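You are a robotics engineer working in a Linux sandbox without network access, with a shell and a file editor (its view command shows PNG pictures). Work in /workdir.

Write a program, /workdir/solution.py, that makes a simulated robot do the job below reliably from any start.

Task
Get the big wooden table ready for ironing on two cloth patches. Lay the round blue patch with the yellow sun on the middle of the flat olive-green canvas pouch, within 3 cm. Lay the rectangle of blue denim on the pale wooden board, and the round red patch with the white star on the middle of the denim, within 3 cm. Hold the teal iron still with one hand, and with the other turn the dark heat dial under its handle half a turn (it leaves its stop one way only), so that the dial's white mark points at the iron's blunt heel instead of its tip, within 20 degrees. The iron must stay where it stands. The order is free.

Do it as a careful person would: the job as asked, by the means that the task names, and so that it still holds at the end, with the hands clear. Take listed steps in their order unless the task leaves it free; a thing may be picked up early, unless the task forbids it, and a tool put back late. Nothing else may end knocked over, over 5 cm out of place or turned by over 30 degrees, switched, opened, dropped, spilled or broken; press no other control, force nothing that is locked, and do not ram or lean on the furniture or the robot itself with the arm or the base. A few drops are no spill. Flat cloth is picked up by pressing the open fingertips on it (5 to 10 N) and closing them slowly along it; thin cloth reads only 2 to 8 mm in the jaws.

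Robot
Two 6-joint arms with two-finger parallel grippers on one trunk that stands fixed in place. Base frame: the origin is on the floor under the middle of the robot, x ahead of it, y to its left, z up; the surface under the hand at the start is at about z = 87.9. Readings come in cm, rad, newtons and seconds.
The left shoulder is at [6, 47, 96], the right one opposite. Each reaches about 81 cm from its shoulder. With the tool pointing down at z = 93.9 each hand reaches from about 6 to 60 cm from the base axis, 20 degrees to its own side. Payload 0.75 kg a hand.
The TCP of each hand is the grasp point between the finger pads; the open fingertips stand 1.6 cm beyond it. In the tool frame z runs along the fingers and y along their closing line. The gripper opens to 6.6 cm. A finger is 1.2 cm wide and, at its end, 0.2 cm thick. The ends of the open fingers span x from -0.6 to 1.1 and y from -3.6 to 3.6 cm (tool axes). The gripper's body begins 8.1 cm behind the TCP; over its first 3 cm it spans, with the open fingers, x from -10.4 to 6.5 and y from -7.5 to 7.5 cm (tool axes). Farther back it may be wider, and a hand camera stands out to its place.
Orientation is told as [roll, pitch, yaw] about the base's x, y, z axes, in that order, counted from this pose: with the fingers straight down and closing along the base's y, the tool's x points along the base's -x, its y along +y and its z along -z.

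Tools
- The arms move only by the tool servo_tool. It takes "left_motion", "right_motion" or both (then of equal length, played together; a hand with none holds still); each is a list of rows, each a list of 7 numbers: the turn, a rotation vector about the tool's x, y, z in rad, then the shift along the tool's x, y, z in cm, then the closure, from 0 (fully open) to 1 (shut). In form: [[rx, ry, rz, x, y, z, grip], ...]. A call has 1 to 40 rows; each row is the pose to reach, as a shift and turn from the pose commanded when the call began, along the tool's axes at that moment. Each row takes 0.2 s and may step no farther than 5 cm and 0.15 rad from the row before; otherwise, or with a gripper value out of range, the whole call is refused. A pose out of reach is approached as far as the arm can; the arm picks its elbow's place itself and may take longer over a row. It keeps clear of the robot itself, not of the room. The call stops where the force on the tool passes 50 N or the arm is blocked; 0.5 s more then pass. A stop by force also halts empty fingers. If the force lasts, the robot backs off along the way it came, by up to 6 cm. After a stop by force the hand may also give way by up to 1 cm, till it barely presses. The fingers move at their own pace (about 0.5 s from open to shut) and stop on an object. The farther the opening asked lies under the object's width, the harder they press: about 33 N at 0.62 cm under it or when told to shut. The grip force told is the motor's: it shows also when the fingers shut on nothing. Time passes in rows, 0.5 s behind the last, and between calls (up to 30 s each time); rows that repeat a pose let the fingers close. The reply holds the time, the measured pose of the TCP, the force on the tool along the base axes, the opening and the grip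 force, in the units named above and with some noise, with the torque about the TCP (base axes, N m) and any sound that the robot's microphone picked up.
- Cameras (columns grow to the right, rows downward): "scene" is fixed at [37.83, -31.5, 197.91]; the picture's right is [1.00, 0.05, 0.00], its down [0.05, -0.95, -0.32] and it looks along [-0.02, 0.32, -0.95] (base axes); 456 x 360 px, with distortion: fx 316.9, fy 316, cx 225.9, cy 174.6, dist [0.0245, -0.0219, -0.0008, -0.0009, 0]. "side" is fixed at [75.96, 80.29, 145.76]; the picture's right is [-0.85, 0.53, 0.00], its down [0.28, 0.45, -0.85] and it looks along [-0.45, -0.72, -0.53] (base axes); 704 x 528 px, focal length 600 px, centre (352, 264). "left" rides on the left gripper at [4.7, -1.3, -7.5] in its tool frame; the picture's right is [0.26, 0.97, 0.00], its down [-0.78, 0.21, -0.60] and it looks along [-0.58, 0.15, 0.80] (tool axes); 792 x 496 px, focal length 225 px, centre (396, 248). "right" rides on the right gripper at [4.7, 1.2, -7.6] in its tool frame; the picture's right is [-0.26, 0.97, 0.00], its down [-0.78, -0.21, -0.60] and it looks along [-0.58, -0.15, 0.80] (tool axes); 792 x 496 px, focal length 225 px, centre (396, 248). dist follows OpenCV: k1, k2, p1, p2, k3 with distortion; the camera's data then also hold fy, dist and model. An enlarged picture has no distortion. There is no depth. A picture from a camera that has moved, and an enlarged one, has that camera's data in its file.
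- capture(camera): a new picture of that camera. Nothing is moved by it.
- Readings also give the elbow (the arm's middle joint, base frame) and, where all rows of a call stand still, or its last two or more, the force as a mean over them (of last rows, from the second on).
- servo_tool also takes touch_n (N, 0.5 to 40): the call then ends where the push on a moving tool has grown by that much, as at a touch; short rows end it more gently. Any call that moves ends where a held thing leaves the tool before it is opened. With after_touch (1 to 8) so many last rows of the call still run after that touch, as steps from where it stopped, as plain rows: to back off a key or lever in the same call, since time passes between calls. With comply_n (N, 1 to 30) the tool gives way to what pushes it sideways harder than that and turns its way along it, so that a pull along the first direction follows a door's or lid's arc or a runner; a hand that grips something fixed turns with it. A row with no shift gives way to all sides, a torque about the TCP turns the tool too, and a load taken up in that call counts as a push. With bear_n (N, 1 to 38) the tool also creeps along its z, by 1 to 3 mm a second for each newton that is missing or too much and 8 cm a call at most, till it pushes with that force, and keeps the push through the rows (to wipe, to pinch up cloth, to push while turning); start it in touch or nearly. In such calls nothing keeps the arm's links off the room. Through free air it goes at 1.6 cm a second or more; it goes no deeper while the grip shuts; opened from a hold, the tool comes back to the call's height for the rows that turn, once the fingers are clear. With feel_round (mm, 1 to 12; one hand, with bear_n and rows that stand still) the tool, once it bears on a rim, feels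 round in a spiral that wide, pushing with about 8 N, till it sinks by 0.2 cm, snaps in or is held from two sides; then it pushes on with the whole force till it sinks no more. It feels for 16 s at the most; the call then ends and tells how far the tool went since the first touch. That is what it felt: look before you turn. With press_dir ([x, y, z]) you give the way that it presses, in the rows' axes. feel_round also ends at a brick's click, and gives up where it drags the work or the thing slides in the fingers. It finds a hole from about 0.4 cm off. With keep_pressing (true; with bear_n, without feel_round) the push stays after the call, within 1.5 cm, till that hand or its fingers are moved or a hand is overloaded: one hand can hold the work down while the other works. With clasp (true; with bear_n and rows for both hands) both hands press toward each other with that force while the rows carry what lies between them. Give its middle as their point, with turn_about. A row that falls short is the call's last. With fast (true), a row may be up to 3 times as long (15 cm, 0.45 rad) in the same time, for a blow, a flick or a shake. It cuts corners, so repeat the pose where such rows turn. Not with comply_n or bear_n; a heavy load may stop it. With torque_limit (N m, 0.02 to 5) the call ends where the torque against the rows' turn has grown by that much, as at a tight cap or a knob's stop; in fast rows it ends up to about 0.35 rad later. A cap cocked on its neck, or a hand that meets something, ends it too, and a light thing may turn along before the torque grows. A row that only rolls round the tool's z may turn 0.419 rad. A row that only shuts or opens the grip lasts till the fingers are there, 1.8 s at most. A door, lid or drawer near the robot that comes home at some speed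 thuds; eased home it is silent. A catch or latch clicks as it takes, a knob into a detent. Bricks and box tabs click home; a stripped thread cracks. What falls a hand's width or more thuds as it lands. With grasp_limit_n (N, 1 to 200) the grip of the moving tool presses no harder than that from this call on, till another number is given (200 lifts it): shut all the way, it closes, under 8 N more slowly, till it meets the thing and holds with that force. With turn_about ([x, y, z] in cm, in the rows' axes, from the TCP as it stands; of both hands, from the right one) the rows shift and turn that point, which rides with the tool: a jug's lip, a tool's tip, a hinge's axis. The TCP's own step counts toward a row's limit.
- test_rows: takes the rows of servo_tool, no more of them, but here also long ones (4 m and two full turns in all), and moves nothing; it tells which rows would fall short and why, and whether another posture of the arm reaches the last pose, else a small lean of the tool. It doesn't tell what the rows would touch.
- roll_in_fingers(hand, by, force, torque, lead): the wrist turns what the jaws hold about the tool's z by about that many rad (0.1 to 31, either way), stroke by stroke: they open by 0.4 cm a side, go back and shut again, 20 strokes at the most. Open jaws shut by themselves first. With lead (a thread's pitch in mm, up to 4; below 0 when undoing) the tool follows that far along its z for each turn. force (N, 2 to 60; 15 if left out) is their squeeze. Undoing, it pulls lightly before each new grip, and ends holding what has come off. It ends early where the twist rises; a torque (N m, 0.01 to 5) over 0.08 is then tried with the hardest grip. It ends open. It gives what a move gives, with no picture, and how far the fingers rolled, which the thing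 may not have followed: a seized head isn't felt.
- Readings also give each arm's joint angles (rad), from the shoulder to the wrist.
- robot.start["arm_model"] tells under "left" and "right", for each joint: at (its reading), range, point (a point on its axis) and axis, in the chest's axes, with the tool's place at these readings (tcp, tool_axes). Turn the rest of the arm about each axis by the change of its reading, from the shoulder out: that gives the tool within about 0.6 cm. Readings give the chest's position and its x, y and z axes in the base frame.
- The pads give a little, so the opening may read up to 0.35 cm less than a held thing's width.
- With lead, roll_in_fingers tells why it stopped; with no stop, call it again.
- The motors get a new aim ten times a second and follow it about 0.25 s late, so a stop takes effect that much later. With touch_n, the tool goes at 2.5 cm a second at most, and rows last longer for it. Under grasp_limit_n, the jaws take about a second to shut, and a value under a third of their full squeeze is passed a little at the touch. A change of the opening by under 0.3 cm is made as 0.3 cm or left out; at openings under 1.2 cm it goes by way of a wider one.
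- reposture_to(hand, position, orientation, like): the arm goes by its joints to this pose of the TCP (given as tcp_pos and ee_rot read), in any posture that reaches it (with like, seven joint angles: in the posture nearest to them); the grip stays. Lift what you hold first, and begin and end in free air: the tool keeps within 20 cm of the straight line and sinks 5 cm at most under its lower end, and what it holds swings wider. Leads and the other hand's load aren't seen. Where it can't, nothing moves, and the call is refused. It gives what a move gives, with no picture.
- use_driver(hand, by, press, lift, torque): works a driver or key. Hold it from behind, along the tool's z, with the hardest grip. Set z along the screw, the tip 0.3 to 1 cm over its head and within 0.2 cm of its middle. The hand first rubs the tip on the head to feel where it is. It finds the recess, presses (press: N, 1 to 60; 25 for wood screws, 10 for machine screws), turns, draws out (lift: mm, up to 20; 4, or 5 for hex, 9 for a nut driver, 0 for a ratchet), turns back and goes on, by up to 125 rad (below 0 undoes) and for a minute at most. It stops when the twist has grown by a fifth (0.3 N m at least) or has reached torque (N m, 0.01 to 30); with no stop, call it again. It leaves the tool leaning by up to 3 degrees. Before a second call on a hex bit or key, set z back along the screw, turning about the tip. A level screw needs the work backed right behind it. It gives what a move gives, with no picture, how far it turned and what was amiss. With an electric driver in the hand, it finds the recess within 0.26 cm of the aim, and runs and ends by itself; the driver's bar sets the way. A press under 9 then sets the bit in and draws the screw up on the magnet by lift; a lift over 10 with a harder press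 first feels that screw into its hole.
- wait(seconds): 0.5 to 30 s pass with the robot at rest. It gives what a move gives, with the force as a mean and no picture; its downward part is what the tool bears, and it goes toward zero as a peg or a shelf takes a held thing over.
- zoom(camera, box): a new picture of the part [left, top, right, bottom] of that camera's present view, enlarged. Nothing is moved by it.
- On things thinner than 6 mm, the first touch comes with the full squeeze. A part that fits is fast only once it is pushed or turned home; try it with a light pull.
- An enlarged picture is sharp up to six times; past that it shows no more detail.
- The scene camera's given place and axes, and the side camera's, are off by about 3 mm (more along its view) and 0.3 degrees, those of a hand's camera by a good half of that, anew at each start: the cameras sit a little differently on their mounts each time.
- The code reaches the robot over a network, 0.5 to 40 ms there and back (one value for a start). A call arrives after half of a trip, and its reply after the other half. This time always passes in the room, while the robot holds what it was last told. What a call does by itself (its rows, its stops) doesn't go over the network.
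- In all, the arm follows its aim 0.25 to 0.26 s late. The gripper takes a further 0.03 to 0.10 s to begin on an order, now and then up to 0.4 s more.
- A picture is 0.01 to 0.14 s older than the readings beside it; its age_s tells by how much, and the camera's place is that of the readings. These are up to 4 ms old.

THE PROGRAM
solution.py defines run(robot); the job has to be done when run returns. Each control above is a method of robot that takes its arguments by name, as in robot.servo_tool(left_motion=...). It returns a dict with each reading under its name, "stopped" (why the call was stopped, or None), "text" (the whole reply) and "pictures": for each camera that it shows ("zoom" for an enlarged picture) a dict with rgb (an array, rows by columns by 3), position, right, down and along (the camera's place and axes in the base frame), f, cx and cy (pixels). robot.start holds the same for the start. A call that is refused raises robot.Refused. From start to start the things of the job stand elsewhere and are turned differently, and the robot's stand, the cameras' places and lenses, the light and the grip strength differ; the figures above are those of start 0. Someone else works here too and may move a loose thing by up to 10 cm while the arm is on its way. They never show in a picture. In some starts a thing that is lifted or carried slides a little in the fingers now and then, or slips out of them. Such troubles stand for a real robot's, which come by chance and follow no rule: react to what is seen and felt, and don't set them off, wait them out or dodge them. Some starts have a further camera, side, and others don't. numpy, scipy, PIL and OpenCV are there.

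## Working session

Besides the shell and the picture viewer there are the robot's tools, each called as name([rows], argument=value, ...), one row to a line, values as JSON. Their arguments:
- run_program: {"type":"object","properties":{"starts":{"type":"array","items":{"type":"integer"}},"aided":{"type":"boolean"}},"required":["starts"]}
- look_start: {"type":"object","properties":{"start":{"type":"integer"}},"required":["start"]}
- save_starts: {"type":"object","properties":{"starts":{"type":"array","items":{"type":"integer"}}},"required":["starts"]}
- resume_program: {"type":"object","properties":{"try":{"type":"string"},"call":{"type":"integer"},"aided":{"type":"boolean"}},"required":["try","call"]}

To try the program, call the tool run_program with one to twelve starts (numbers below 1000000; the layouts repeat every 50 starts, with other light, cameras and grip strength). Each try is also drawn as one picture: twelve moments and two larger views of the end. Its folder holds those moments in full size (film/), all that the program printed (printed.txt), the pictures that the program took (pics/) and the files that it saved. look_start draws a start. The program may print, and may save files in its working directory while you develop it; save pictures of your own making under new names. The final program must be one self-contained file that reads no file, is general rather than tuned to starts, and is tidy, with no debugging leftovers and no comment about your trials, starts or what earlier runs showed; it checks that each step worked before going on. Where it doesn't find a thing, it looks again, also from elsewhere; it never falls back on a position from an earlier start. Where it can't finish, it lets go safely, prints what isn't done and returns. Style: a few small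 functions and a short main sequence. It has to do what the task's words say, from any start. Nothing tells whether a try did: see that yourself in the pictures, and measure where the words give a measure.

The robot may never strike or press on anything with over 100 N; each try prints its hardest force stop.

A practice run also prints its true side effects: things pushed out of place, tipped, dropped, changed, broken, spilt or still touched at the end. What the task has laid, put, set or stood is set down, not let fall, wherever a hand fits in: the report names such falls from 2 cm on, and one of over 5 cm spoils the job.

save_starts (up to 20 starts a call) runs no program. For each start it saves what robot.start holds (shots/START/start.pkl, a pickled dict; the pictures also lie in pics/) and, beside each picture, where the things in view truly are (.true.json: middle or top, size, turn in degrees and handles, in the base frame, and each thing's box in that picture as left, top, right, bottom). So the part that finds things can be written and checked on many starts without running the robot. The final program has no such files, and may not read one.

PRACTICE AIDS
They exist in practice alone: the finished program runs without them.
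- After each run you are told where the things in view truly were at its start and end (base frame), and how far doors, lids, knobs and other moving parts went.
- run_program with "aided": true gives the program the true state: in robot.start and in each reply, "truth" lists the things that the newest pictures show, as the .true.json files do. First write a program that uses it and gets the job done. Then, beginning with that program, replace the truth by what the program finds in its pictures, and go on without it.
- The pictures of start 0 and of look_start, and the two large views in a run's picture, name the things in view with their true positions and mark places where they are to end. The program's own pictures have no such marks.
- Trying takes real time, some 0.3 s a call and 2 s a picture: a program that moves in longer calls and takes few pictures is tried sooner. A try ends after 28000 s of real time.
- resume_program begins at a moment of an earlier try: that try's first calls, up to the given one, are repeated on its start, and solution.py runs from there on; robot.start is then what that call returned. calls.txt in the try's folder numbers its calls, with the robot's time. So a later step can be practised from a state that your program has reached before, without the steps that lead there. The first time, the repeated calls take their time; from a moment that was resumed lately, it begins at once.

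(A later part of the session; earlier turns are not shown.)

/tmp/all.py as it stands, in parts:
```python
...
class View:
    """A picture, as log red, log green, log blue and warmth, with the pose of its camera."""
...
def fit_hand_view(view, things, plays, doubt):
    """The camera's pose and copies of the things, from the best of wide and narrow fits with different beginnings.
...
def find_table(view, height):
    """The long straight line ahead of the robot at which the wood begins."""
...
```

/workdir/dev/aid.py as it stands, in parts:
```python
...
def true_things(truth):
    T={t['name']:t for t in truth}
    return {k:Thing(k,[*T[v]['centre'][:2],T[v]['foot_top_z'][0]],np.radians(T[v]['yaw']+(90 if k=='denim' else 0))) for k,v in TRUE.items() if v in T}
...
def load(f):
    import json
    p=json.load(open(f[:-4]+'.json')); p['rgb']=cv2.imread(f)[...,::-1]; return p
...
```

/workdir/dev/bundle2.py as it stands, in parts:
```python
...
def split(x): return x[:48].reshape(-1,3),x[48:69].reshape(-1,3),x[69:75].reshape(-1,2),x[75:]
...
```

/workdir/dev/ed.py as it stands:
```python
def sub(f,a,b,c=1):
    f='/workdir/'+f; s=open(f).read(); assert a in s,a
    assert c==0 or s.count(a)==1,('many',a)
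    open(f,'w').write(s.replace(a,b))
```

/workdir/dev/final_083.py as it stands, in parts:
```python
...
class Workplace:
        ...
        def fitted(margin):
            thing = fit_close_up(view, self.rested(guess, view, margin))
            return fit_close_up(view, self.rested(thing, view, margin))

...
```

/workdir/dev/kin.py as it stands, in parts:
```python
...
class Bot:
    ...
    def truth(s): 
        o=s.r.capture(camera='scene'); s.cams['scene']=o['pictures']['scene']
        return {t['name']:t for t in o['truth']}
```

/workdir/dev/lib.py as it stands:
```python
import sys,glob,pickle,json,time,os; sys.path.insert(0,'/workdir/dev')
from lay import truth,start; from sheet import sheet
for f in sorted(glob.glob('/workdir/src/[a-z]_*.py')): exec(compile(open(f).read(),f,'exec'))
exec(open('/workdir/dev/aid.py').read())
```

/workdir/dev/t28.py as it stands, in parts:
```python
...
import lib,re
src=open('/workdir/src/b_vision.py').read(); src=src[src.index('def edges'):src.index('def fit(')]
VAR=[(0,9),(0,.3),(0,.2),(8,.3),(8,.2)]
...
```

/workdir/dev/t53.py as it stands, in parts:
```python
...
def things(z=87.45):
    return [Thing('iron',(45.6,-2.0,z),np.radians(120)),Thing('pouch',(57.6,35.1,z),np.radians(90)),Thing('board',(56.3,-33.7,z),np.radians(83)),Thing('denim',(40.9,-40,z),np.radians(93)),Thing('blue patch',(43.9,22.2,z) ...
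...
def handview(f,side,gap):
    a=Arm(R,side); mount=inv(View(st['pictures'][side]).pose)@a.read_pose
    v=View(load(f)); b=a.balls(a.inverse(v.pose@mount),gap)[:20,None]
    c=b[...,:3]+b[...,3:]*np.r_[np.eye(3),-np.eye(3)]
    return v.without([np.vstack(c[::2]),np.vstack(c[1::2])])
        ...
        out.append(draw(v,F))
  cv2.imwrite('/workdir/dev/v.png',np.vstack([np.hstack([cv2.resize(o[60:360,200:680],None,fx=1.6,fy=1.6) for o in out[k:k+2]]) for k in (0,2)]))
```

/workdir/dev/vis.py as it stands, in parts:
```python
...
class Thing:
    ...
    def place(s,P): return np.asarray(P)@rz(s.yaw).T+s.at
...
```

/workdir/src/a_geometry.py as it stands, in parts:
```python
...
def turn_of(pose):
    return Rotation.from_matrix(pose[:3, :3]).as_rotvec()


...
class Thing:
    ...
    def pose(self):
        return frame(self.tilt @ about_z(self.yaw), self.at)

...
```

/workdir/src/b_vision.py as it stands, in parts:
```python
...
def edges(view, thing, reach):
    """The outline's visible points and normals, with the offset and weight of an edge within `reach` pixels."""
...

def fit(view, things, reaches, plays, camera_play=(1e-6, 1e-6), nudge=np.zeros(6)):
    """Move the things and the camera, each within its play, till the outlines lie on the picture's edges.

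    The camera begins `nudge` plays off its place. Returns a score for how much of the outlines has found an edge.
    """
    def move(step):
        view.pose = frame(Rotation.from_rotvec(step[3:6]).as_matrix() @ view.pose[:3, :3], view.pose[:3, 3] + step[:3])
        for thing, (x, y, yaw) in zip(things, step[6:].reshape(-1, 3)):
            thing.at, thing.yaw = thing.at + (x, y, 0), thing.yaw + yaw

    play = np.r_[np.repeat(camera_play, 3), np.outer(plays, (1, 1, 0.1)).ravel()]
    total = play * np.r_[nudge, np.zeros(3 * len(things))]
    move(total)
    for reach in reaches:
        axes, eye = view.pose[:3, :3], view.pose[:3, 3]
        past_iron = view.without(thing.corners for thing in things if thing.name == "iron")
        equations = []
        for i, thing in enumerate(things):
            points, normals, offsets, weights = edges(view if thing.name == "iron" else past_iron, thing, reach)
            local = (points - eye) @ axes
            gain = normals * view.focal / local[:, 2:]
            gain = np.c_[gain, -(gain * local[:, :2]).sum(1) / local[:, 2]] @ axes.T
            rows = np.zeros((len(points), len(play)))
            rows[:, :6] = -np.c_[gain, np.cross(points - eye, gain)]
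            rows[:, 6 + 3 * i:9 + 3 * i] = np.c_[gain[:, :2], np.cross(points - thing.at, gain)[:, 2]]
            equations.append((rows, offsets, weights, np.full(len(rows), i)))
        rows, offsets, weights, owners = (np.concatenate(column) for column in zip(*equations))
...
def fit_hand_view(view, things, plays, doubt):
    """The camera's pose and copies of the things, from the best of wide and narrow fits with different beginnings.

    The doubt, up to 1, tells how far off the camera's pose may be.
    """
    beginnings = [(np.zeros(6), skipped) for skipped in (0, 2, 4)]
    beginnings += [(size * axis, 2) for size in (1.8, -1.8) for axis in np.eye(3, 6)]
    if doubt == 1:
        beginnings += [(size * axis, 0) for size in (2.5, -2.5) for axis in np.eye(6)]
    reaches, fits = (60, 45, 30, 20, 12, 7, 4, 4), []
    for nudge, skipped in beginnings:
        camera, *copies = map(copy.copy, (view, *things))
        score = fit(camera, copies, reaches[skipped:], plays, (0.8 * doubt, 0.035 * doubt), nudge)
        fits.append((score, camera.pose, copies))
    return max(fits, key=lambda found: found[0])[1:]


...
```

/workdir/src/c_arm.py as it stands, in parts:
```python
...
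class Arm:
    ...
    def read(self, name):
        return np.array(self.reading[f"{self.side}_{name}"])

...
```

```bash
cd /workdir; cat > dev/t54.py <<'E'
from t53 import *
import re
for d in sorted(sum((glob.glob(f'/workdir/runs/{r}_start*') for r in sys.argv[1:]),[])):
    n=int(d.split('start')[-1]); s=d.split('/')[-1]+': '
    T=true_things(truth(n%50)); 
    if 'iron' not in T: continue
    iron=T.pop('iron'); tab=find_table(View(load(sorted(glob.glob(d+'/pics/*_scene.png'))[2])),iron.at[2]); A=[iron,tab,*T.values()]
    firsts=sorted(sorted(glob.glob(d+f'/pics/*_{side}.png'))[1] for side in ('left','right'))
    for f,gap in zip(firsts,(6.6,5.3)):
        side=f.split('_')[-1][:-4]; rel=[]
        for c in (None,2):
            v=handview(f,side,gap); p0=v.pose.copy(); B=A[:c]
            p,F=fit_hand_view(v,B,[1]+[.3]*(len(B)-1),1); rel.append(inv(F[0].pose)@p)
            s+=f'{F[0].match:.2f} '
        s+=f'(d {norm((rel[0]-rel[1])[:3,3]):.1f} err {np.degrees(norm(turn_of(p@inv(p0)))):.0f}) | '
    print(s,flush=True)
E
cd dev; (OMP_NUM_THREADS=1 python3 t54.py 075 081 > /tmp/a.txt 2>&1 &  OMP_NUM_THREADS=1 python3 t54.py 083 074 > /tmp/b.txt 2>&1; wait); cat /tmp/a.txt /tmp/b.txt
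```

```text
075_start401: 0.78 0.77 (d 0.1 err 3) | 0.79 0.79 (d 0.2 err 4) | 
075_start403: 0.83 0.86 (d 0.5 err 1) | 0.88 0.88 (d 0.2 err 1) | 
075_start405: 0.83 0.83 (d 0.1 err 1) | 0.76 0.80 (d 0.3 err 2) | 
075_start407: 0.82 0.83 (d 0.0 err 6) | 0.76 0.77 (d 0.3 err 3) | 
075_start409: 0.89 0.88 (d 0.1 err 4) | 0.85 0.85 (d 0.3 err 1) | 
075_start411: 0.81 0.81 (d 0.1 err 2) | 0.71 0.71 (d 0.0 err 6) | 
075_start413: 0.61 0.59 (d 1.0 err 2) | 0.81 0.82 (d 0.3 err 2) | 
075_start414: 0.88 0.88 (d 0.1 err 3) | 0.81 0.82 (d 0.1 err 4) | 
075_start416: 0.75 0.75 (d 0.1 err 3) | 0.88 0.88 (d 0.1 err 4) | 
075_start417: 0.83 0.84 (d 0.1 err 2) | 0.81 0.81 (d 0.1 err 4) | 
075_start419: 0.72 0.73 (d 0.1 err 2) | 0.83 0.83 (d 0.1 err 4) | 
075_start421: 0.82 0.81 (d 0.2 err 3) | 0.75 0.75 (d 0.5 err 4) | 
081_start401: 0.78 0.77 (d 0.2 err 4) | 0.78 0.76 (d 0.2 err 4) | 
081_start414: 0.81 0.82 (d 0.3 err 3) | 0.82 0.84 (d 0.3 err 4) | 
081_start419: 0.75 0.77 (d 0.2 err 1) | 0.87 0.87 (d 0.2 err 4) | 
081_start425: 0.82 0.82 (d 0.2 err 2) | 0.82 0.81 (d 0.1 err 1) | 
081_start451: 0.73 0.76 (d 0.1 err 4) | 0.75 0.76 (d 0.3 err 4) | 
081_start464: 0.81 0.81 (d 0.2 err 3) | 0.83 0.84 (d 0.2 err 4) | 
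081_start469: 0.78 0.79 (d 0.1 err 1) | 0.86 0.85 (d 0.3 err 4) | 
081_start475: 0.80 0.80 (d 0.0 err 2) | 0.80 0.80 (d 0.1 err 1) | 
074_start300: 0.81 0.82 (d 0.1 err 2) | 0.78 0.78 (d 0.5 err 2) | 
074_start302: 0.74 0.73 (d 0.1 err 6) | 0.79 0.78 (d 0.3 err 2) | 
074_start304: 0.83 0.84 (d 0.1 err 1) | 0.73 0.75 (d 0.1 err 3) | 
074_start306: 0.84 0.84 (d 0.1 err 4) | 0.86 0.87 (d 0.3 err 1) | 
074_start308: 0.85 0.85 (d 0.0 err 4) | 0.81 0.81 (d 0.2 err 2) | 
074_start310: 0.82 0.82 (d 0.3 err 1) | 0.84 0.82 (d 0.4 err 4) | 
074_start312: 0.75 0.75 (d 0.6 err 2) | 0.80 0.80 (d 0.0 err 4) | 
074_start315: 0.67 0.67 (d 0.6 err 4) | 0.82 0.81 (d 0.3 err 2) | 
074_start318: 0.81 0.82 (d 0.1 err 2) | 0.76 0.74 (d 0.6 err 7) | 
074_start320: 0.84 0.86 (d 0.2 err 4) | 0.72 0.73 (d 0.3 err 5) | 
074_start326: 0.88 0.87 (d 0.1 err 4) | 0.76 0.76 (d 0.1 err 2) | 
074_start328: 0.85 0.84 (d 0.1 err 3) | 0.81 0.78 (d 0.2 err 1) | 
083_start30: 0.84 0.83 (d 0.2 err 4) | 0.78 0.80 (d 0.1 err 3) | 
083_start31: 0.79 0.76 (d 0.2 err 2) | 0.74 0.74 (d 0.0 err 5) | 
083_start32: 0.78 0.80 (d 0.1 err 1) | 0.76 0.78 (d 0.4 err 5) | 
083_start33: 0.88 0.87 (d 0.0 err 3) | 0.73 0.72 (d 0.2 err 2) | 
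083_start34: 0.83 0.82 (d 0.5 err 6) | 0.85 0.83 (d 0.3 err 3) | 
083_start35: 0.88 0.85 (d 0.2 err 3) | 0.69 0.71 (d 0.4 err 3) | 
083_start36: 0.87 0.88 (d 0.1 err 4) | 0.84 0.84 (d 0.1 err 4) | 
083_start37: 0.81 0.81 (d 0.1 err 3) | 0.48 0.84 (d 3.3 err 7) | 
083_start38: 0.80 0.82 (d 0.3 err 4) | 0.84 0.83 (d 0.1 err 2) | 
083_start39: 0.86 0.85 (d 0.1 err 3) | 0.84 0.84 (d 0.4 err 6) | 
083_start40: 0.85 0.86 (d 0.1 err 2) | 0.82 0.82 (d 0.1 err 2) | 
083_start41: 0.80 0.80 (d 0.1 err 4) | 0.76 0.76 (d 0.2 err 1) | 
```

```bash
cd /workdir; python3 - <<'E'
import sys; sys.path.insert(0,'dev')
from ed import sub
f='src/b_vision.py'
sub(f,'''camera_play=(1e-6, 1e-6), nudge=np.zeros(6)):''','''camera_play=(1e-6, 1e-6), nudge=np.zeros(6), leaders=None):''')
sub(f,'''    The camera begins `nudge` plays off its place. Returns a score for how much of the outlines has found an edge.
''','''    The camera begins `nudge` plays off its place, and only so many `leaders` take part while the reach is wide.
    Returns a score for how much of the outlines has found an edge.
''')
sub(f,'''        for i, thing in enumerate(things):
            points, normals, offsets, weights = edges(''','''        for i, thing in enumerate(things[:leaders] if reach > 7 else things):
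            points, normals, offsets, weights = edges(''')
sub(f,'''    beginnings = [(np.zeros(6), skipped) for skipped in (0, 2, 4)]
    beginnings += [(size * axis, 2) for size in (1.8, -1.8) for axis in np.eye(3, 6)]
    if doubt == 1:
        beginnings += [(size * axis, 0) for size in (2.5, -2.5) for axis in np.eye(6)]
    reaches, fits = (60, 45, 30, 20, 12, 7, 4, 4), []
    for nudge, skipped in beginnings:
''','''    beginnings = [(np.zeros(6), skipped) for skipped in (0, 2, 4)]
    beginnings += [(size * axis, 2) for size in (1.8, -1.8) for axis in np.eye(3, 6)]
    parties = [len(things)]
    if doubt == 1:  # from so far off, a landmark may catch on some other thing's edge
        beginnings += [(size * axis, 0) for size in (2.5, -2.5) for axis in np.eye(6)]
        parties += [2]
    reaches, fits = (60, 45, 30, 20, 12, 7, 4, 4), []
    for (nudge, skipped), leaders in itertools.product(beginnings, parties):
''')
sub(f,"(0.8 * doubt, 0.035 * doubt), nudge)","(0.8 * doubt, 0.035 * doubt), nudge, leaders)")
E
cat > dev/t55.py <<'E'
from t53 import *
G=fit_hand_view.__globals__; _fit=G['fit']; L=[]
def spy(view,things,*a):
    s=_fit(view,things,*a); L.append((round(s),round(things[0].match,2),a[-1])); return s
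G['fit']=spy
for n in ('037','076','114','151','187','223'):
    v=handview(P+n+'_right.png','right',5.3); T=[things()[i] for i in (0,6,1,2,3,4,5)]; p0=v.pose.copy(); L.clear(); t=time.process_time()
    v.pose,F=fit_hand_view(v,T,[1]+[.3]*(len(T)-1),1)
    print(n,f'{time.process_time()-t:.1f}s',' '.join(f'{t.name[:4]} {t.match:.2f}' for t in F[:4]),'good',max([(s,l) for s,m,l in L if m>.7],default=None),sum(m>.7 for s,m,l in L),'bad',max((s,float(m)) for s,m,l in L if m<=.7))
E
cd dev; OMP_NUM_THREADS=1 python3 t55.py
```

```text
037 3.7s iron 0.71 tabl 0.99 pouc 0.45 boar 0.28 good (29, 2) 13 bad (24, 0.5)
076 3.6s iron 0.81 tabl 0.98 pouc 0.39 boar 0.10 good (44, 2) 7 bad (23, 0.54)
114 3.7s iron 0.49 tabl 0.99 pouc 0.28 boar 0.24 good (20, 2) 10 bad (22, 0.49)
151 3.7s iron 0.63 tabl 0.98 pouc 0.43 boar 0.03 good (23, 2) 6 bad (33, 0.63)
187 3.5s iron 0.71 tabl 0.99 pouc 0.42 boar 0.26 good (31, 2) 12 bad (21, 0.56)
223 3.6s iron 0.51 tabl 0.99 pouc 0.11 boar 0.19 good (18, 2) 9 bad (19, 0.51)
```

```bash
cd /workdir; python3 - <<'E'
import sys; sys.path.insert(0,'dev')
from ed import sub
full=open('dev/final_083.py').read()
a=open('src/a_geometry.py').read(); c=open('src/c_arm.py').read()
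assert full.startswith(a)
open('src/b_vision.py','w').write(full[len(a):full.index(c)])
E
cat src/*.py | cmp - dev/final_083.py && echo reverted; python3 - <<'E'
import sys; sys.path.insert(0,'/workdir/dev')
from ed import sub
sub('src/b_vision.py','''    return max(fits, key=lambda found: found[0])[1:]
''','''    _, pose, found = max(fits, key=lambda fitted: fitted[0])
    if found[0].name == "iron" and found[0].match < 0.68 and len(things) > 2:  # a landmark may lie on a wrong edge
        other_pose, fewer = fit_hand_view(view, things[:2], plays[:2], doubt)
        if fewer[0].match > found[0].match + 0.05:
            return other_pose, fewer
    return pose, found
''')
E
awk 'length > 120' src/*.py; cd dev; sed -i 's/,.good.,max.*$/)/' t55.py; OMP_NUM_THREADS=1 python3 t55.py; cd ..; dev/mk m19
```

```text
reverted
037 3.0s iron 0.84 tabl 0.99
076 3.0s iron 0.84 tabl 0.99
114 2.8s iron 0.84 tabl 0.98
151 2.8s iron 0.83 tabl 0.99
187 2.8s iron 0.81 tabl 0.99
223 2.8s iron 0.82 tabl 0.97
1375 solution.py
```

run_program(starts=[37,87,137], aided=true)

```text
start 37: the program ran to its end; ended at 264 s after 140 calls; force stops 0; side effects: none; picture: runs/085_start37/film.png
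truly, at the start (base frame, cm): iron-on patch middle [43.9, 22.2, 87.6], turned -45.0 degrees; stiff canvas pouch middle [57.6, 35.1, 88.5], turned 90.0 degrees; stiffened denim cuff middle [40.9, -40.0, 87.6], turned 3.0 degrees; sanded sign board middle [56.3, -33.7, 88.5], turned 83.0 degrees; sew-on patch middle [35.9, -24.1, 87.6], turned 6.0 degrees; iron middle [45.6, -2.0, 95.1], turned 120.0 degrees; iron heat dial middle [44.8, -0.7, 95.4], turned to 0.0 degrees (shut 0.0, open 270.0)
truly, at the end (base frame, cm): iron-on patch middle [43.9, 22.2, 87.6], turned -45.0 degrees; stiff canvas pouch middle [57.6, 35.1, 88.5], turned 90.0 degrees; stiffened denim cuff middle [40.9, -40.0, 87.6], turned 3.0 degrees; sanded sign board middle [56.3, -33.7, 88.5], turned 83.0 degrees; sew-on patch middle [35.9, -24.1, 87.6], turned 6.0 degrees; iron middle [45.5, -2.1, 95.1], turned 119.0 degrees; iron heat dial middle [44.7, -0.8, 95.4], turned to 179.9 degrees (shut 0.0, open 270.0)
truly, parts that move: iron heat dial turns from 0 (shut) to 270 (open) degrees: 0 at the start, 0 to 179.9 on the way, 179.9 at the end; yarn winder crank turns from 0 (shut) to 360 (open) degrees: 0 at the start, 0 to 0 on the way, 0 at the end
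The table is ready for ironing.

start 87: the program ran to its end; ended at 286 s after 164 calls; force stops 0; side effects: none; picture: runs/085_start87/film.png
truly, at the start (base frame, cm): iron-on patch middle [43.9, 22.2, 87.6], turned -45.0 degrees; stiff canvas pouch middle [57.6, 35.1, 88.5], turned 90.0 degrees; stiffened denim cuff middle [40.9, -40.0, 87.6], turned 3.0 degrees; sanded sign board middle [56.3, -33.7, 88.5], turned 83.0 degrees; sew-on patch middle [35.9, -24.1, 87.6], turned 6.0 degrees; iron middle [45.6, -2.0, 95.1], turned 120.0 degrees; iron heat dial middle [44.8, -0.7, 95.4], turned to 0.0 degrees (shut 0.0, open 270.0)
truly, at the end (base frame, cm): iron-on patch middle [43.9, 22.2, 87.6], turned -45.0 degrees; stiff canvas pouch middle [57.6, 35.1, 88.5], turned 90.0 degrees; stiffened denim cuff middle [40.9, -40.0, 87.6], turned 3.0 degrees; sanded sign board middle [56.3, -33.7, 88.5], turned 83.0 degrees; sew-on patch middle [35.9, -24.1, 87.6], turned 6.0 degrees; iron middle [44.9, -2.1, 95.1], turned 119.0 degrees; iron heat dial middle [44.2, -0.9, 95.4], turned to 179.8 degrees (shut 0.0, open 270.0)
truly, parts that move: iron heat dial turns from 0 (shut) to 270 (open) degrees: 0 at the start, 0 to 179.8 on the way, 179.8 at the end; yarn winder crank turns from 0 (shut) to 360 (open) degrees: 0 at the start, 0 to 0 on the way, 0 at the end
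The table is ready for ironing.

start 137: the program ran to its end; ended at 279 s after 151 calls; force stops 0; side effects: none; picture: runs/085_start137/film.png
truly, at the start (base frame, cm): iron-on patch middle [43.9, 22.2, 87.6], turned -45.0 degrees; stiff canvas pouch middle [57.6, 35.1, 88.5], turned 90.0 degrees; stiffened denim cuff middle [40.9, -40.0, 87.6], turned 3.0 degrees; sanded sign board middle [56.3, -33.7, 88.5], turned 83.0 degrees; sew-on patch middle [35.9, -24.1, 87.6], turned 6.0 degrees; iron middle [45.6, -2.0, 95.1], turned 120.0 degrees; iron heat dial middle [44.8, -0.7, 95.4], turned to 0.0 degrees (shut 0.0, open 270.0)
truly, at the end (base frame, cm): iron-on patch middle [43.9, 22.2, 87.6], turned -45.0 degrees; stiff canvas pouch middle [57.6, 35.1, 88.5], turned 90.0 degrees; stiffened denim cuff middle [40.9, -40.0, 87.6], turned 3.0 degrees; sanded sign board middle [56.3, -33.7, 88.5], turned 83.0 degrees; sew-on patch middle [35.9, -24.1, 87.6], turned 6.0 degrees; iron middle [44.9, -2.1, 95.1], turned 118.0 degrees; iron heat dial middle [44.2, -0.8, 95.4], turned to 180.1 degrees (shut 0.0, open 270.0)
truly, parts that move: iron heat dial turns from 0 (shut) to 270 (open) degrees: 0 at the start, 0 to 180.3 on the way, 180.1 at the end; yarn winder crank turns from 0 (shut) to 360 (open) degrees: 0 at the start, 0 to 0 on the way, 0 at the end
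The table is ready for ironing.
```

```bash
cd /workdir; dev/lk 085_start37 26 42 | grep look | cut -c1-120; dev/mk m6
```

```text
 look 13 [-2.2 0.9 0.3] [-3.4 -4.5 4.9] iron m0.86 s0.79 at [45.3 -3.2] 119 d1.1 true [45.5,-2.0,95.1] yaw 120.0 tilt 0 
 look 14 [-2.2 0.9 0.3] [-3.4 -4.5 4.9] iron m0.86 s0.79 at [45.3 -3.2] 119 d1.1 true [45.5,-2.0,95.1] yaw 120.0 tilt 0 
 look 15 [-0.3 0.4 0. ] [-0.3 -0.2 0.7] iron m0.71 s0.87 at [45.1 -2.7] 120 d0.6 true [45.5,-2.0,95.1] yaw 120.0 tilt 0 
 look 16 [-0.1 -0. 0.1] [ 0.1 -0.2 -0.2] iron m0.72 s0.80 at [45. -2.7] 120 d0.1 true [45.5,-2.0,95.1] yaw 120.0 tilt 0 
 look 17 [-0. -0.1 0. ] [-0.2 0.2 -0.2] iron m0.81 s0.65 at [44.9 -2.7] 120 d0.1 true [45.5,-2.0,95.1] yaw 120.0 tilt 0 
 look 19 [-0. -0. -0.1] [-0.7 0.4 0.1] iron m0.66 s0.57 at [45. -2.6] 120 d0.1 true [45.5,-2.0,95.1] yaw 120.0 tilt 0 |t
 look 20 [-0. -0. -0.1] [-0.7 0.4 0.1] iron m0.66 s0.57 at [45. -2.6] 120 d0.1 true [45.5,-2.0,95.1] yaw 120.0 tilt 0 |t
1374 solution.py
```

run_program(starts=[80,81,82,83,84,85,86,187,88,89,90,91], aided=true)

```text
start 80: the program ran to its end; ended at 598 s after 316 calls; force stops 0; side effects: none; picture: runs/086_start80/film.png
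truly, at the start (base frame, cm): iron-on patch middle [32.5, 47.6, 88.9], turned -92.0 degrees; stiff canvas pouch middle [45.1, 35.1, 89.7], turned 13.0 degrees; stiffened denim cuff middle [35.4, -21.5, 88.9], turned -30.0 degrees; sanded sign board middle [50.7, -17.9, 89.7], turned -84.0 degrees; sew-on patch middle [32.5, -10.1, 88.9], turned 32.0 degrees; iron middle [40.5, 16.0, 96.3], turned -10.0 degrees; iron heat dial middle [42.0, 15.8, 96.7], turned to 0.0 degrees (shut 0.0, open 270.0); thread cone middle [62.0, 19.4, 94.5], turned 120.0 degrees
truly, at the end (base frame, cm): iron-on patch middle [46.0, 35.1, 90.9], turned -105.0 degrees; stiff canvas pouch middle [45.1, 35.1, 89.7], turned 13.0 degrees; stiffened denim cuff middle [50.9, -17.6, 90.9], turned -1.0 degrees; sanded sign board middle [50.7, -17.9, 89.7], turned -84.0 degrees; sew-on patch middle [50.9, -17.9, 91.2], turned 30.0 degrees; iron middle [40.4, 16.1, 96.3], turned -11.0 degrees; iron heat dial middle [41.9, 15.8, 96.7], turned to 180.1 degrees (shut 0.0, open 270.0); leather label middle [52.4, 65.7, 88.9], turned -84.0 degrees; leather label middle [53.2, 57.2, 88.9], turned -84.0 degrees; badge blank with artwork middle [50.5, 85.5, 89.5], turned -84.0 degrees; leather label middle [54.0, 48.8, 88.9], turned -82.0 degrees
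truly, parts that move: iron heat dial turns from 0 (shut) to 270 (open) degrees: 0 at the start, 0 to 180.2 on the way, 180.1 at the end; yarn winder crank turns from 0 (shut) to 360 (open) degrees: 0 at the start, 0 to 0 on the way, 0 at the end; bobbin winder power switch turns from 0 (shut) to 90 (open) degrees: 0 at the start, 0 to 0 on the way, 0 at the end; yarn winder spindle turns from 0 (shut) to 360 (open) degrees: 0 at the start, 0 to 0 on the way, 0 at the end
The table is ready for ironing.

start 81: the program ran to its end; ended at 562 s after 292 calls; force stops 0; side effects: none; picture: runs/086_start81/film.png
truly, at the start (base frame, cm): iron-on patch middle [38.8, 24.4, 87.8], turned 3.0 degrees; stiff canvas pouch middle [55.1, 22.3, 88.7], turned -97.0 degrees; stiffened denim cuff middle [27.7, -38.5, 87.8], turned -91.0 degrees; sanded sign board middle [48.2, -35.3, 88.7], turned -97.0 degrees; sew-on patch middle [32.3, -23.4, 87.8], turned 115.0 degrees; iron middle [42.0, 4.8, 95.3], turned -1.0 degrees; iron heat dial middle [43.4, 4.7, 95.6], turned to 0.0 degrees (shut 0.0, open 270.0); brass tag middle [62.3, -23.7, 88.2], turned -95.0 degrees; brass tag middle [61.7, -28.8, 88.2], turned -93.0 degrees
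truly, at the end (base frame, cm): iron-on patch middle [55.8, 22.6, 89.8], turned 14.0 degrees; stiff canvas pouch middle [55.1, 22.3, 88.7], turned -97.0 degrees; stiffened denim cuff middle [48.2, -36.2, 89.8], turned -69.0 degrees; sanded sign board middle [48.2, -35.3, 88.7], turned -97.0 degrees; sew-on patch middle [48.3, -36.8, 90.1], turned 74.0 degrees; iron middle [42.0, 4.7, 95.3], turned -2.0 degrees; iron heat dial middle [43.5, 4.7, 95.6], turned to 180.0 degrees (shut 0.0, open 270.0); thread cone middle [60.6, -66.0, 93.4], turned -147.0 degrees
truly, parts that move: iron heat dial turns from 0 (shut) to 270 (open) degrees: 0 at the start, 0 to 181.4 on the way, 180 at the end; bobbin winder power switch turns from 0 (shut) to 90 (open) degrees: 0 at the start, 0 to 0 on the way, 0 at the end; bobbin winder start button slides from 0 (shut) to 4 (open) mm: -0 at the start, -0 to -0 on the way, -0 at the end; yarn winder crank turns from 0 (shut) to 360 (open) degrees: 0 at the start, 0 to 0 on the way, 0 at the end
The table is ready for ironing.

start 82: the program ran to its end; ended at 634 s after 340 calls; force stops 0; side effects: none; picture: runs/086_start82/film.png
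truly, at the start (base frame, cm): iron-on patch middle [36.0, 32.7, 87.6], turned -40.0 degrees; stiff canvas pouch middle [48.5, 48.0, 88.5], turned -110.0 degrees; stiffened denim cuff middle [29.7, -31.2, 87.6], turned 163.0 degrees; sanded sign board middle [54.0, -24.7, 88.5], turned 87.0 degrees; sew-on patch middle [33.5, -10.8, 87.6], turned 109.0 degrees; iron middle [46.3, 10.1, 95.0], turned -173.0 degrees; iron heat dial middle [44.8, 9.9, 95.4], turned to 0.0 degrees (shut 0.0, open 270.0)
truly, at the end (base frame, cm): iron-on patch middle [48.2, 48.4, 89.6], turned 1.0 degrees; stiff canvas pouch middle [48.5, 48.0, 88.5], turned -110.0 degrees; stiffened denim cuff middle [55.0, -24.3, 89.6], turned -179.0 degrees; sanded sign board middle [54.0, -24.7, 88.5], turned 87.0 degrees; sew-on patch middle [55.1, -24.5, 89.9], turned 65.0 degrees; iron middle [46.4, 10.1, 95.0], turned -173.0 degrees; iron heat dial middle [44.9, 9.9, 95.4], turned to 179.7 degrees (shut 0.0, open 270.0)
truly, parts that move: iron heat dial turns from 0 (shut) to 270 (open) degrees: 0 at the start, 0 to 179.7 on the way, 179.7 at the end; yarn winder crank turns from 0 (shut) to 360 (open) degrees: 0 at the start, 0 to 0 on the way, 0 at the end; yarn winder spindle turns from 0 (shut) to 360 (open) degrees: 0 at the start, 0 to 0 on the way, 0 at the end; bobbin winder power switch turns from 0 (shut) to 90 (open) degrees: 0 at the start, 0 to 0 on the way, 0 at the end; bobbin winder start button slides from 0 (shut) to 4 (open) mm: -0 at the start, -0 to -0 on the way, -0 at the end
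The table is ready for ironing.

start 83: the program ran to its end; ended at 806 s after 450 calls; force stops 0; side effects: none; picture: runs/086_start83/film.png
truly, at the start (base frame, cm): iron-on patch middle [38.3, 41.3, 87.2], turned -76.0 degrees; stiff canvas pouch middle [53.0, 32.5, 88.0], turned -81.0 degrees; stiffened denim cuff middle [44.4, -33.7, 87.2], turned -175.0 degrees; sanded sign board middle [60.4, -27.9, 88.0], turned -103.0 degrees; sew-on patch middle [33.7, -7.4, 87.2], turned -45.0 degrees; iron middle [51.7, 6.1, 94.6], turned 51.0 degrees; iron heat dial middle [52.6, 7.3, 94.9], turned to 0.0 degrees (shut 0.0, open 270.0)
truly, at the end (base frame, cm): iron-on patch middle [52.9, 32.7, 89.2], turned -84.0 degrees; stiff canvas pouch middle [53.0, 32.5, 88.0], turned -81.0 degrees; stiffened denim cuff middle [60.6, -28.3, 89.2], turned 167.0 degrees; sanded sign board middle [60.4, -27.9, 88.0], turned -103.0 degrees; sew-on patch middle [60.7, -28.5, 89.5], turned -86.0 degrees; iron middle [51.6, 5.6, 94.6], turned 52.0 degrees; iron heat dial middle [52.5, 6.7, 94.9], turned to 180.1 degrees (shut 0.0, open 270.0)
truly, parts that move: iron heat dial turns from 0 (shut) to 270 (open) degrees: 0 at the start, 0 to 180.3 on the way, 180.1 at the end; yarn winder crank turns from 0 (shut) to 360 (open) degrees: 0 at the start, 0 to 0 on the way, 0 at the end; bobbin winder start button slides from 0 (shut) to 4 (open) mm: -0 at the start, -0 to -0 on the way, -0 at the end; bobbin winder power switch turns from 0 (shut) to 90 (open) degrees: 0 at the start, 0 to 0 on the way, 0 at the end
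The table is ready for ironing.

start 84: the program ran to its end; ended at 551 s after 292 calls; force stops 0; side effects: none; picture: runs/086_start84/film.png
truly, at the start (base frame, cm): iron-on patch middle [39.4, 40.1, 87.9], turned -66.0 degrees; stiff canvas pouch middle [53.9, 40.1, 88.7], turned 74.0 degrees; stiffened denim cuff middle [34.4, -28.8, 87.9], turned -118.0 degrees; sanded sign board middle [50.0, -25.6, 88.7], turned -95.0 degrees; sew-on patch middle [35.0, -16.6, 87.9], turned 150.0 degrees; iron middle [37.7, 12.6, 95.3], turned -91.0 degrees; iron heat dial middle [37.7, 11.1, 95.6], turned to 0.0 degrees (shut 0.0, open 270.0); yarn core middle [62.0, -48.7, 90.2], turned -95.0 degrees; thread cone middle [63.4, -55.9, 93.5], turned -145.0 degrees; yarn core middle [62.5, -42.8, 90.2], turned -95.0 degrees; yarn core middle [63.0, -36.8, 90.2], turned -95.0 degrees
truly, at the end (base frame, cm): iron-on patch middle [54.3, 40.4, 89.9], turned -63.0 degrees; stiff canvas pouch middle [54.0, 40.1, 88.7], turned 74.0 degrees; stiffened denim cuff middle [50.4, -25.5, 89.9], turned -91.0 degrees; sanded sign board middle [50.0, -25.6, 88.7], turned -95.0 degrees; sew-on patch middle [50.8, -25.4, 90.2], turned 115.0 degrees; iron middle [37.5, 12.7, 95.3], turned -91.0 degrees; iron heat dial middle [37.5, 11.2, 95.6], turned to 179.9 degrees (shut 0.0, open 270.0)
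truly, parts that move: iron heat dial turns from 0 (shut) to 270 (open) degrees: 0 at the start, 0 to 181.4 on the way, 179.9 at the end; yarn winder crank turns from 0 (shut) to 360 (open) degrees: 0 at the start, 0 to 0 on the way, 0 at the end
The table is ready for ironing.

start 85: the program ran to its end; ended at 643 s after 360 calls; force stops 0; side effects: none; picture: runs/086_start85/film.png
truly, at the start (base frame, cm): iron-on patch middle [40.6, 36.7, 87.4], turned -6.0 degrees; stiff canvas pouch middle [51.9, 33.9, 88.3], turned -90.0 degrees; stiffened denim cuff middle [34.9, -33.3, 87.4], turned -54.0 degrees; sanded sign board middle [50.7, -22.9, 88.3], turned -93.0 degrees; sew-on patch middle [38.7, -13.5, 87.4], turned 83.0 degrees; iron middle [44.3, 10.5, 94.8], turned 143.0 degrees; iron heat dial middle [43.1, 11.4, 95.2], turned to 0.0 degrees (shut 0.0, open 270.0)
truly, at the end (base frame, cm): iron-on patch middle [52.2, 33.7, 89.4], turned 1.0 degrees; stiff canvas pouch middle [51.9, 33.9, 88.3], turned -90.0 degrees; stiffened denim cuff middle [50.8, -23.3, 89.4], turned -50.0 degrees; sanded sign board middle [50.7, -22.9, 88.3], turned -93.0 degrees; sew-on patch middle [51.0, -23.6, 89.7], turned 60.0 degrees; iron middle [44.0, 9.8, 94.8], turned 145.0 degrees; iron heat dial middle [42.8, 10.7, 95.2], turned to 180.0 degrees (shut 0.0, open 270.0)
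truly, parts that move: iron heat dial turns from 0 (shut) to 270 (open) degrees: 0 at the start, 0 to 180.1 on the way, 180 at the end; yarn winder crank turns from 0 (shut) to 360 (open) degrees: 0 at the start, 0 to 0 on the way, 0 at the end; yarn winder spindle turns from 0 (shut) to 360 (open) degrees: 0 at the start, 0 to 0 on the way, 0 at the end
The table is ready for ironing.

start 86: the program ran to its end; ended at 603 s after 321 calls; force stops 0; side effects: none; picture: runs/086_start86/film.png
truly, at the start (base frame, cm): iron-on patch middle [47.3, 20.9, 87.7], turned 130.0 degrees; stiff canvas pouch middle [55.0, 35.4, 88.5], turned -101.0 degrees; stiffened denim cuff middle [34.4, -34.6, 87.7], turned -96.0 degrees; sanded sign board middle [48.1, -30.6, 88.5], turned -93.0 degrees; sew-on patch middle [32.1, -25.0, 87.7], turned 17.0 degrees; iron middle [48.7, -1.5, 95.1], turned 66.0 degrees; iron heat dial middle [49.3, -0.2, 95.4], turned to 0.0 degrees (shut 0.0, open 270.0)
truly, at the end (base frame, cm): iron-on patch middle [55.0, 35.6, 89.7], turned 164.0 degrees; stiff canvas pouch middle [55.0, 35.4, 88.5], turned -101.0 degrees; stiffened denim cuff middle [48.2, -31.6, 89.7], turned -54.0 degrees; sanded sign board middle [48.1, -30.6, 88.5], turned -93.0 degrees; sew-on patch middle [48.7, -31.5, 90.0], turned -4.0 degrees; iron middle [49.0, -1.9, 95.1], turned 64.0 degrees; iron heat dial middle [49.7, -0.6, 95.4], turned to 180.2 degrees (shut 0.0, open 270.0)
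truly, parts that move: iron heat dial turns from 0 (shut) to 270 (open) degrees: 0 at the start, 0 to 180.9 on the way, 180.2 at the end; yarn winder crank turns from 0 (shut) to 360 (open) degrees: 0 at the start, 0 to 0 on the way, 0 at the end
The table is ready for ironing.

start 187: the program ran to its end; ended at 649 s after 329 calls; force stops 0; side effects: none; picture: runs/086_start187/film.png
truly, at the start (base frame, cm): iron-on patch middle [43.9, 22.2, 87.6], turned -45.0 degrees; stiff canvas pouch middle [57.6, 35.1, 88.5], turned 90.0 degrees; stiffened denim cuff middle [40.9, -40.0, 87.6], turned 3.0 degrees; sanded sign board middle [56.3, -33.7, 88.5], turned 83.0 degrees; sew-on patch middle [35.9, -24.1, 87.6], turned 6.0 degrees; iron middle [45.6, -2.0, 95.1], turned 120.0 degrees; iron heat dial middle [44.8, -0.7, 95.4], turned to 0.0 degrees (shut 0.0, open 270.0)
truly, at the end (base frame, cm): iron-on patch middle [57.7, 35.7, 89.6], turned -12.0 degrees; stiff canvas pouch middle [57.6, 35.1, 88.5], turned 90.0 degrees; stiffened denim cuff middle [56.0, -34.4, 89.6], turned 40.0 degrees; sanded sign board middle [56.3, -33.7, 88.5], turned 83.0 degrees; sew-on patch middle [56.0, -34.6, 89.9], turned -21.0 degrees; iron middle [45.1, -2.1, 95.1], turned 119.0 degrees; iron heat dial middle [44.4, -0.8, 95.4], turned to 180.0 degrees (shut 0.0, open 270.0)
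truly, parts that move: iron heat dial turns from 0 (shut) to 270 (open) degrees: 0 at the start, 0 to 180 on the way, 180 at the end; yarn winder crank turns from 0 (shut) to 360 (open) degrees: 0 at the start, 0 to 0 on the way, 0 at the end
The table is ready for ironing.

start 88: the program ran to its end; ended at 711 s after 391 calls; force stops 0; side effects: none; picture: runs/086_start88/film.png
truly, at the start (base frame, cm): iron-on patch middle [28.9, 38.9, 87.8], turned -109.0 degrees; stiff canvas pouch middle [43.5, 40.7, 88.6], turned 115.0 degrees; stiffened denim cuff middle [30.9, -28.1, 87.8], turned 161.0 degrees; sanded sign board middle [46.3, -20.3, 88.6], turned 90.0 degrees; sew-on patch middle [33.9, -16.3, 87.8], turned 91.0 degrees; iron middle [46.3, 13.8, 95.2], turned -80.0 degrees; iron heat dial middle [46.6, 12.4, 95.5], turned to 0.0 degrees (shut 0.0, open 270.0); thread cone middle [61.9, -48.6, 93.4], turned -140.0 degrees; yarn core middle [59.9, -41.6, 90.1], turned -90.0 degrees; yarn core middle [59.9, -35.6, 90.1], turned -90.0 degrees; yarn core middle [59.9, -29.6, 90.1], turned -90.0 degrees; thread cone middle [61.0, 16.4, 93.4], turned 114.0 degrees; thread cone middle [61.0, 7.4, 93.4], turned 27.0 degrees
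truly, at the end (base frame, cm): iron-on patch middle [44.0, 41.2, 89.8], turned -94.0 degrees; stiff canvas pouch middle [43.5, 40.7, 88.6], turned 115.0 degrees; stiffened denim cuff middle [47.9, -20.1, 89.8], turned 179.0 degrees; sanded sign board middle [46.7, -20.0, 88.6], turned 89.0 degrees; sew-on patch middle [48.2, -20.2, 90.1], turned 76.0 degrees; iron middle [45.8, 13.7, 95.2], turned -80.0 degrees; iron heat dial middle [46.1, 12.3, 95.5], turned to 179.7 degrees (shut 0.0, open 270.0); leather label middle [56.1, 63.4, 87.8], turned -90.0 degrees
truly, parts that move: iron heat dial turns from 0 (shut) to 270 (open) degrees: 0 at the start, 0 to 181.6 on the way, 179.7 at the end; yarn winder crank turns from 0 (shut) to 360 (open) degrees: 0 at the start, 0 to 0 on the way, 0 at the end; arbor press ram slides from 0 (shut) to 61 (open) mm: -0 at the start, -0 to -0 on the way, -0 at the end; yarn winder spindle turns from 0 (shut) to 360 (open) degrees: 0 at the start, 0 to 0 on the way, 0 at the end
Setback: the blue patch is not where it was.
The table is ready for ironing.

start 89: the program ran to its end; ended at 591 s after 315 calls; force stops 0; side effects: none; picture: runs/086_start89/film.png
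truly, at the start (base frame, cm): iron-on patch middle [42.9, 36.7, 87.6], turned 136.0 degrees; stiff canvas pouch middle [64.8, 32.2, 88.5], turned 83.0 degrees; stiffened denim cuff middle [38.6, -38.3, 87.6], turned 116.0 degrees; sanded sign board middle [60.5, -29.2, 88.5], turned -94.0 degrees; sew-on patch middle [35.8, -21.7, 87.6], turned -94.0 degrees; iron middle [48.4, 3.2, 95.0], turned 65.0 degrees; iron heat dial middle [49.0, 4.5, 95.4], turned to 0.0 degrees (shut 0.0, open 270.0)
truly, at the end (base frame, cm): iron-on patch middle [65.1, 32.4, 89.6], turned 148.0 degrees; stiff canvas pouch middle [64.8, 32.2, 88.5], turned 83.0 degrees; stiffened denim cuff middle [61.1, -28.3, 89.6], turned 106.0 degrees; sanded sign board middle [60.5, -29.2, 88.5], turned -94.0 degrees; sew-on patch middle [61.4, -28.5, 89.9], turned -103.0 degrees; iron middle [48.4, 3.0, 95.0], turned 66.0 degrees; iron heat dial middle [49.0, 4.3, 95.4], turned to 179.9 degrees (shut 0.0, open 270.0)
truly, parts that move: iron heat dial turns from 0 (shut) to 270 (open) degrees: 0 at the start, 0 to 181.9 on the way, 179.9 at the end; yarn winder crank turns from 0 (shut) to 360 (open) degrees: 0 at the start, 0 to 0 on the way, 0 at the end; bobbin winder start button slides from 0 (shut) to 4 (open) mm: -0 at the start, -0 to -0 on the way, -0 at the end
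The table is ready for ironing.

start 90: the program ran to its end; ended at 623 s after 321 calls; force stops 0; side effects: none; picture: runs/086_start90/film.png
truly, at the start (base frame, cm): iron-on patch middle [38.8, 41.0, 89.0], turned -121.0 degrees; stiff canvas pouch middle [52.5, 39.2, 89.9], turned -93.0 degrees; stiffened denim cuff middle [33.5, -25.3, 89.0], turned -118.0 degrees; sanded sign board middle [49.3, -24.1, 89.9], turned 90.0 degrees; sew-on patch middle [33.1, -11.3, 89.0], turned 100.0 degrees; iron middle [45.9, 9.8, 96.5], turned -102.0 degrees; iron heat dial middle [45.6, 8.3, 96.8], turned to 0.0 degrees (shut 0.0, open 270.0); thread cone middle [64.6, -48.4, 94.6], turned -143.0 degrees; yarn core middle [62.9, -41.3, 91.4], turned -93.0 degrees; yarn core middle [63.2, -35.3, 91.4], turned -93.0 degrees
truly, at the end (base frame, cm): iron-on patch middle [53.3, 39.2, 91.0], turned -119.0 degrees; stiff canvas pouch middle [52.5, 39.2, 89.9], turned -93.0 degrees; stiffened denim cuff middle [49.0, -24.5, 91.0], turned -127.0 degrees; sanded sign board middle [49.3, -24.1, 89.9], turned 90.0 degrees; sew-on patch middle [49.2, -24.4, 91.3], turned 100.0 degrees; iron middle [45.5, 9.3, 96.5], turned -99.0 degrees; iron heat dial middle [45.3, 7.8, 96.8], turned to 180.0 degrees (shut 0.0, open 270.0)
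truly, parts that move: iron heat dial turns from 0 (shut) to 270 (open) degrees: 0 at the start, 0 to 181.8 on the way, 180 at the end; yarn winder crank turns from 0 (shut) to 360 (open) degrees: 0 at the start, 0 to 0 on the way, 0 at the end
The table is ready for ironing.

start 91: the program ran to its end; ended at 629 s after 336 calls; force stops 0; side effects: none; picture: runs/086_start91/film.png
truly, at the start (base frame, cm): iron-on patch middle [43.6, 28.9, 88.3], turned -4.0 degrees; stiff canvas pouch middle [59.7, 27.2, 89.2], turned -94.0 degrees; stiffened denim cuff middle [37.5, -47.2, 88.3], turned 160.0 degrees; sanded sign board middle [54.7, -33.7, 89.2], turned 86.0 degrees; sew-on patch middle [34.0, -21.0, 88.3], turned 119.0 degrees; iron middle [40.8, -4.0, 95.7], turned -174.0 degrees; iron heat dial middle [39.3, -4.2, 96.1], turned to 0.0 degrees (shut 0.0, open 270.0)
truly, at the end (base frame, cm): iron-on patch middle [60.2, 27.6, 90.3], turned 7.0 degrees; stiff canvas pouch middle [59.7, 27.2, 89.2], turned -94.0 degrees; stiffened denim cuff middle [54.8, -33.5, 90.3], turned 163.0 degrees; sanded sign board middle [54.7, -33.7, 89.2], turned 86.0 degrees; sew-on patch middle [54.7, -33.4, 90.6], turned 89.0 degrees; iron middle [40.8, -3.7, 95.7], turned -173.0 degrees; iron heat dial middle [39.3, -3.9, 96.1], turned to 179.8 degrees (shut 0.0, open 270.0)
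truly, parts that move: iron heat dial turns from 0 (shut) to 270 (open) degrees: 0 at the start, 0 to 181.7 on the way, 179.8 at the end; yarn winder crank turns from 0 (shut) to 360 (open) degrees: 0 at the start, 0 to 0 on the way, 0 at the end
The table is ready for ironing.
```

```bash
cd /workdir; dev/mk; cp solution.py dev/final_087.py; grep -c "truth\|Spy\|imwrite\|open(" solution.py; awk 'length > 120' solution.py | wc -l; ls runs | grep -E "start(237|510|524|551)$"
```

```text
1284 solution.py
0
0
```

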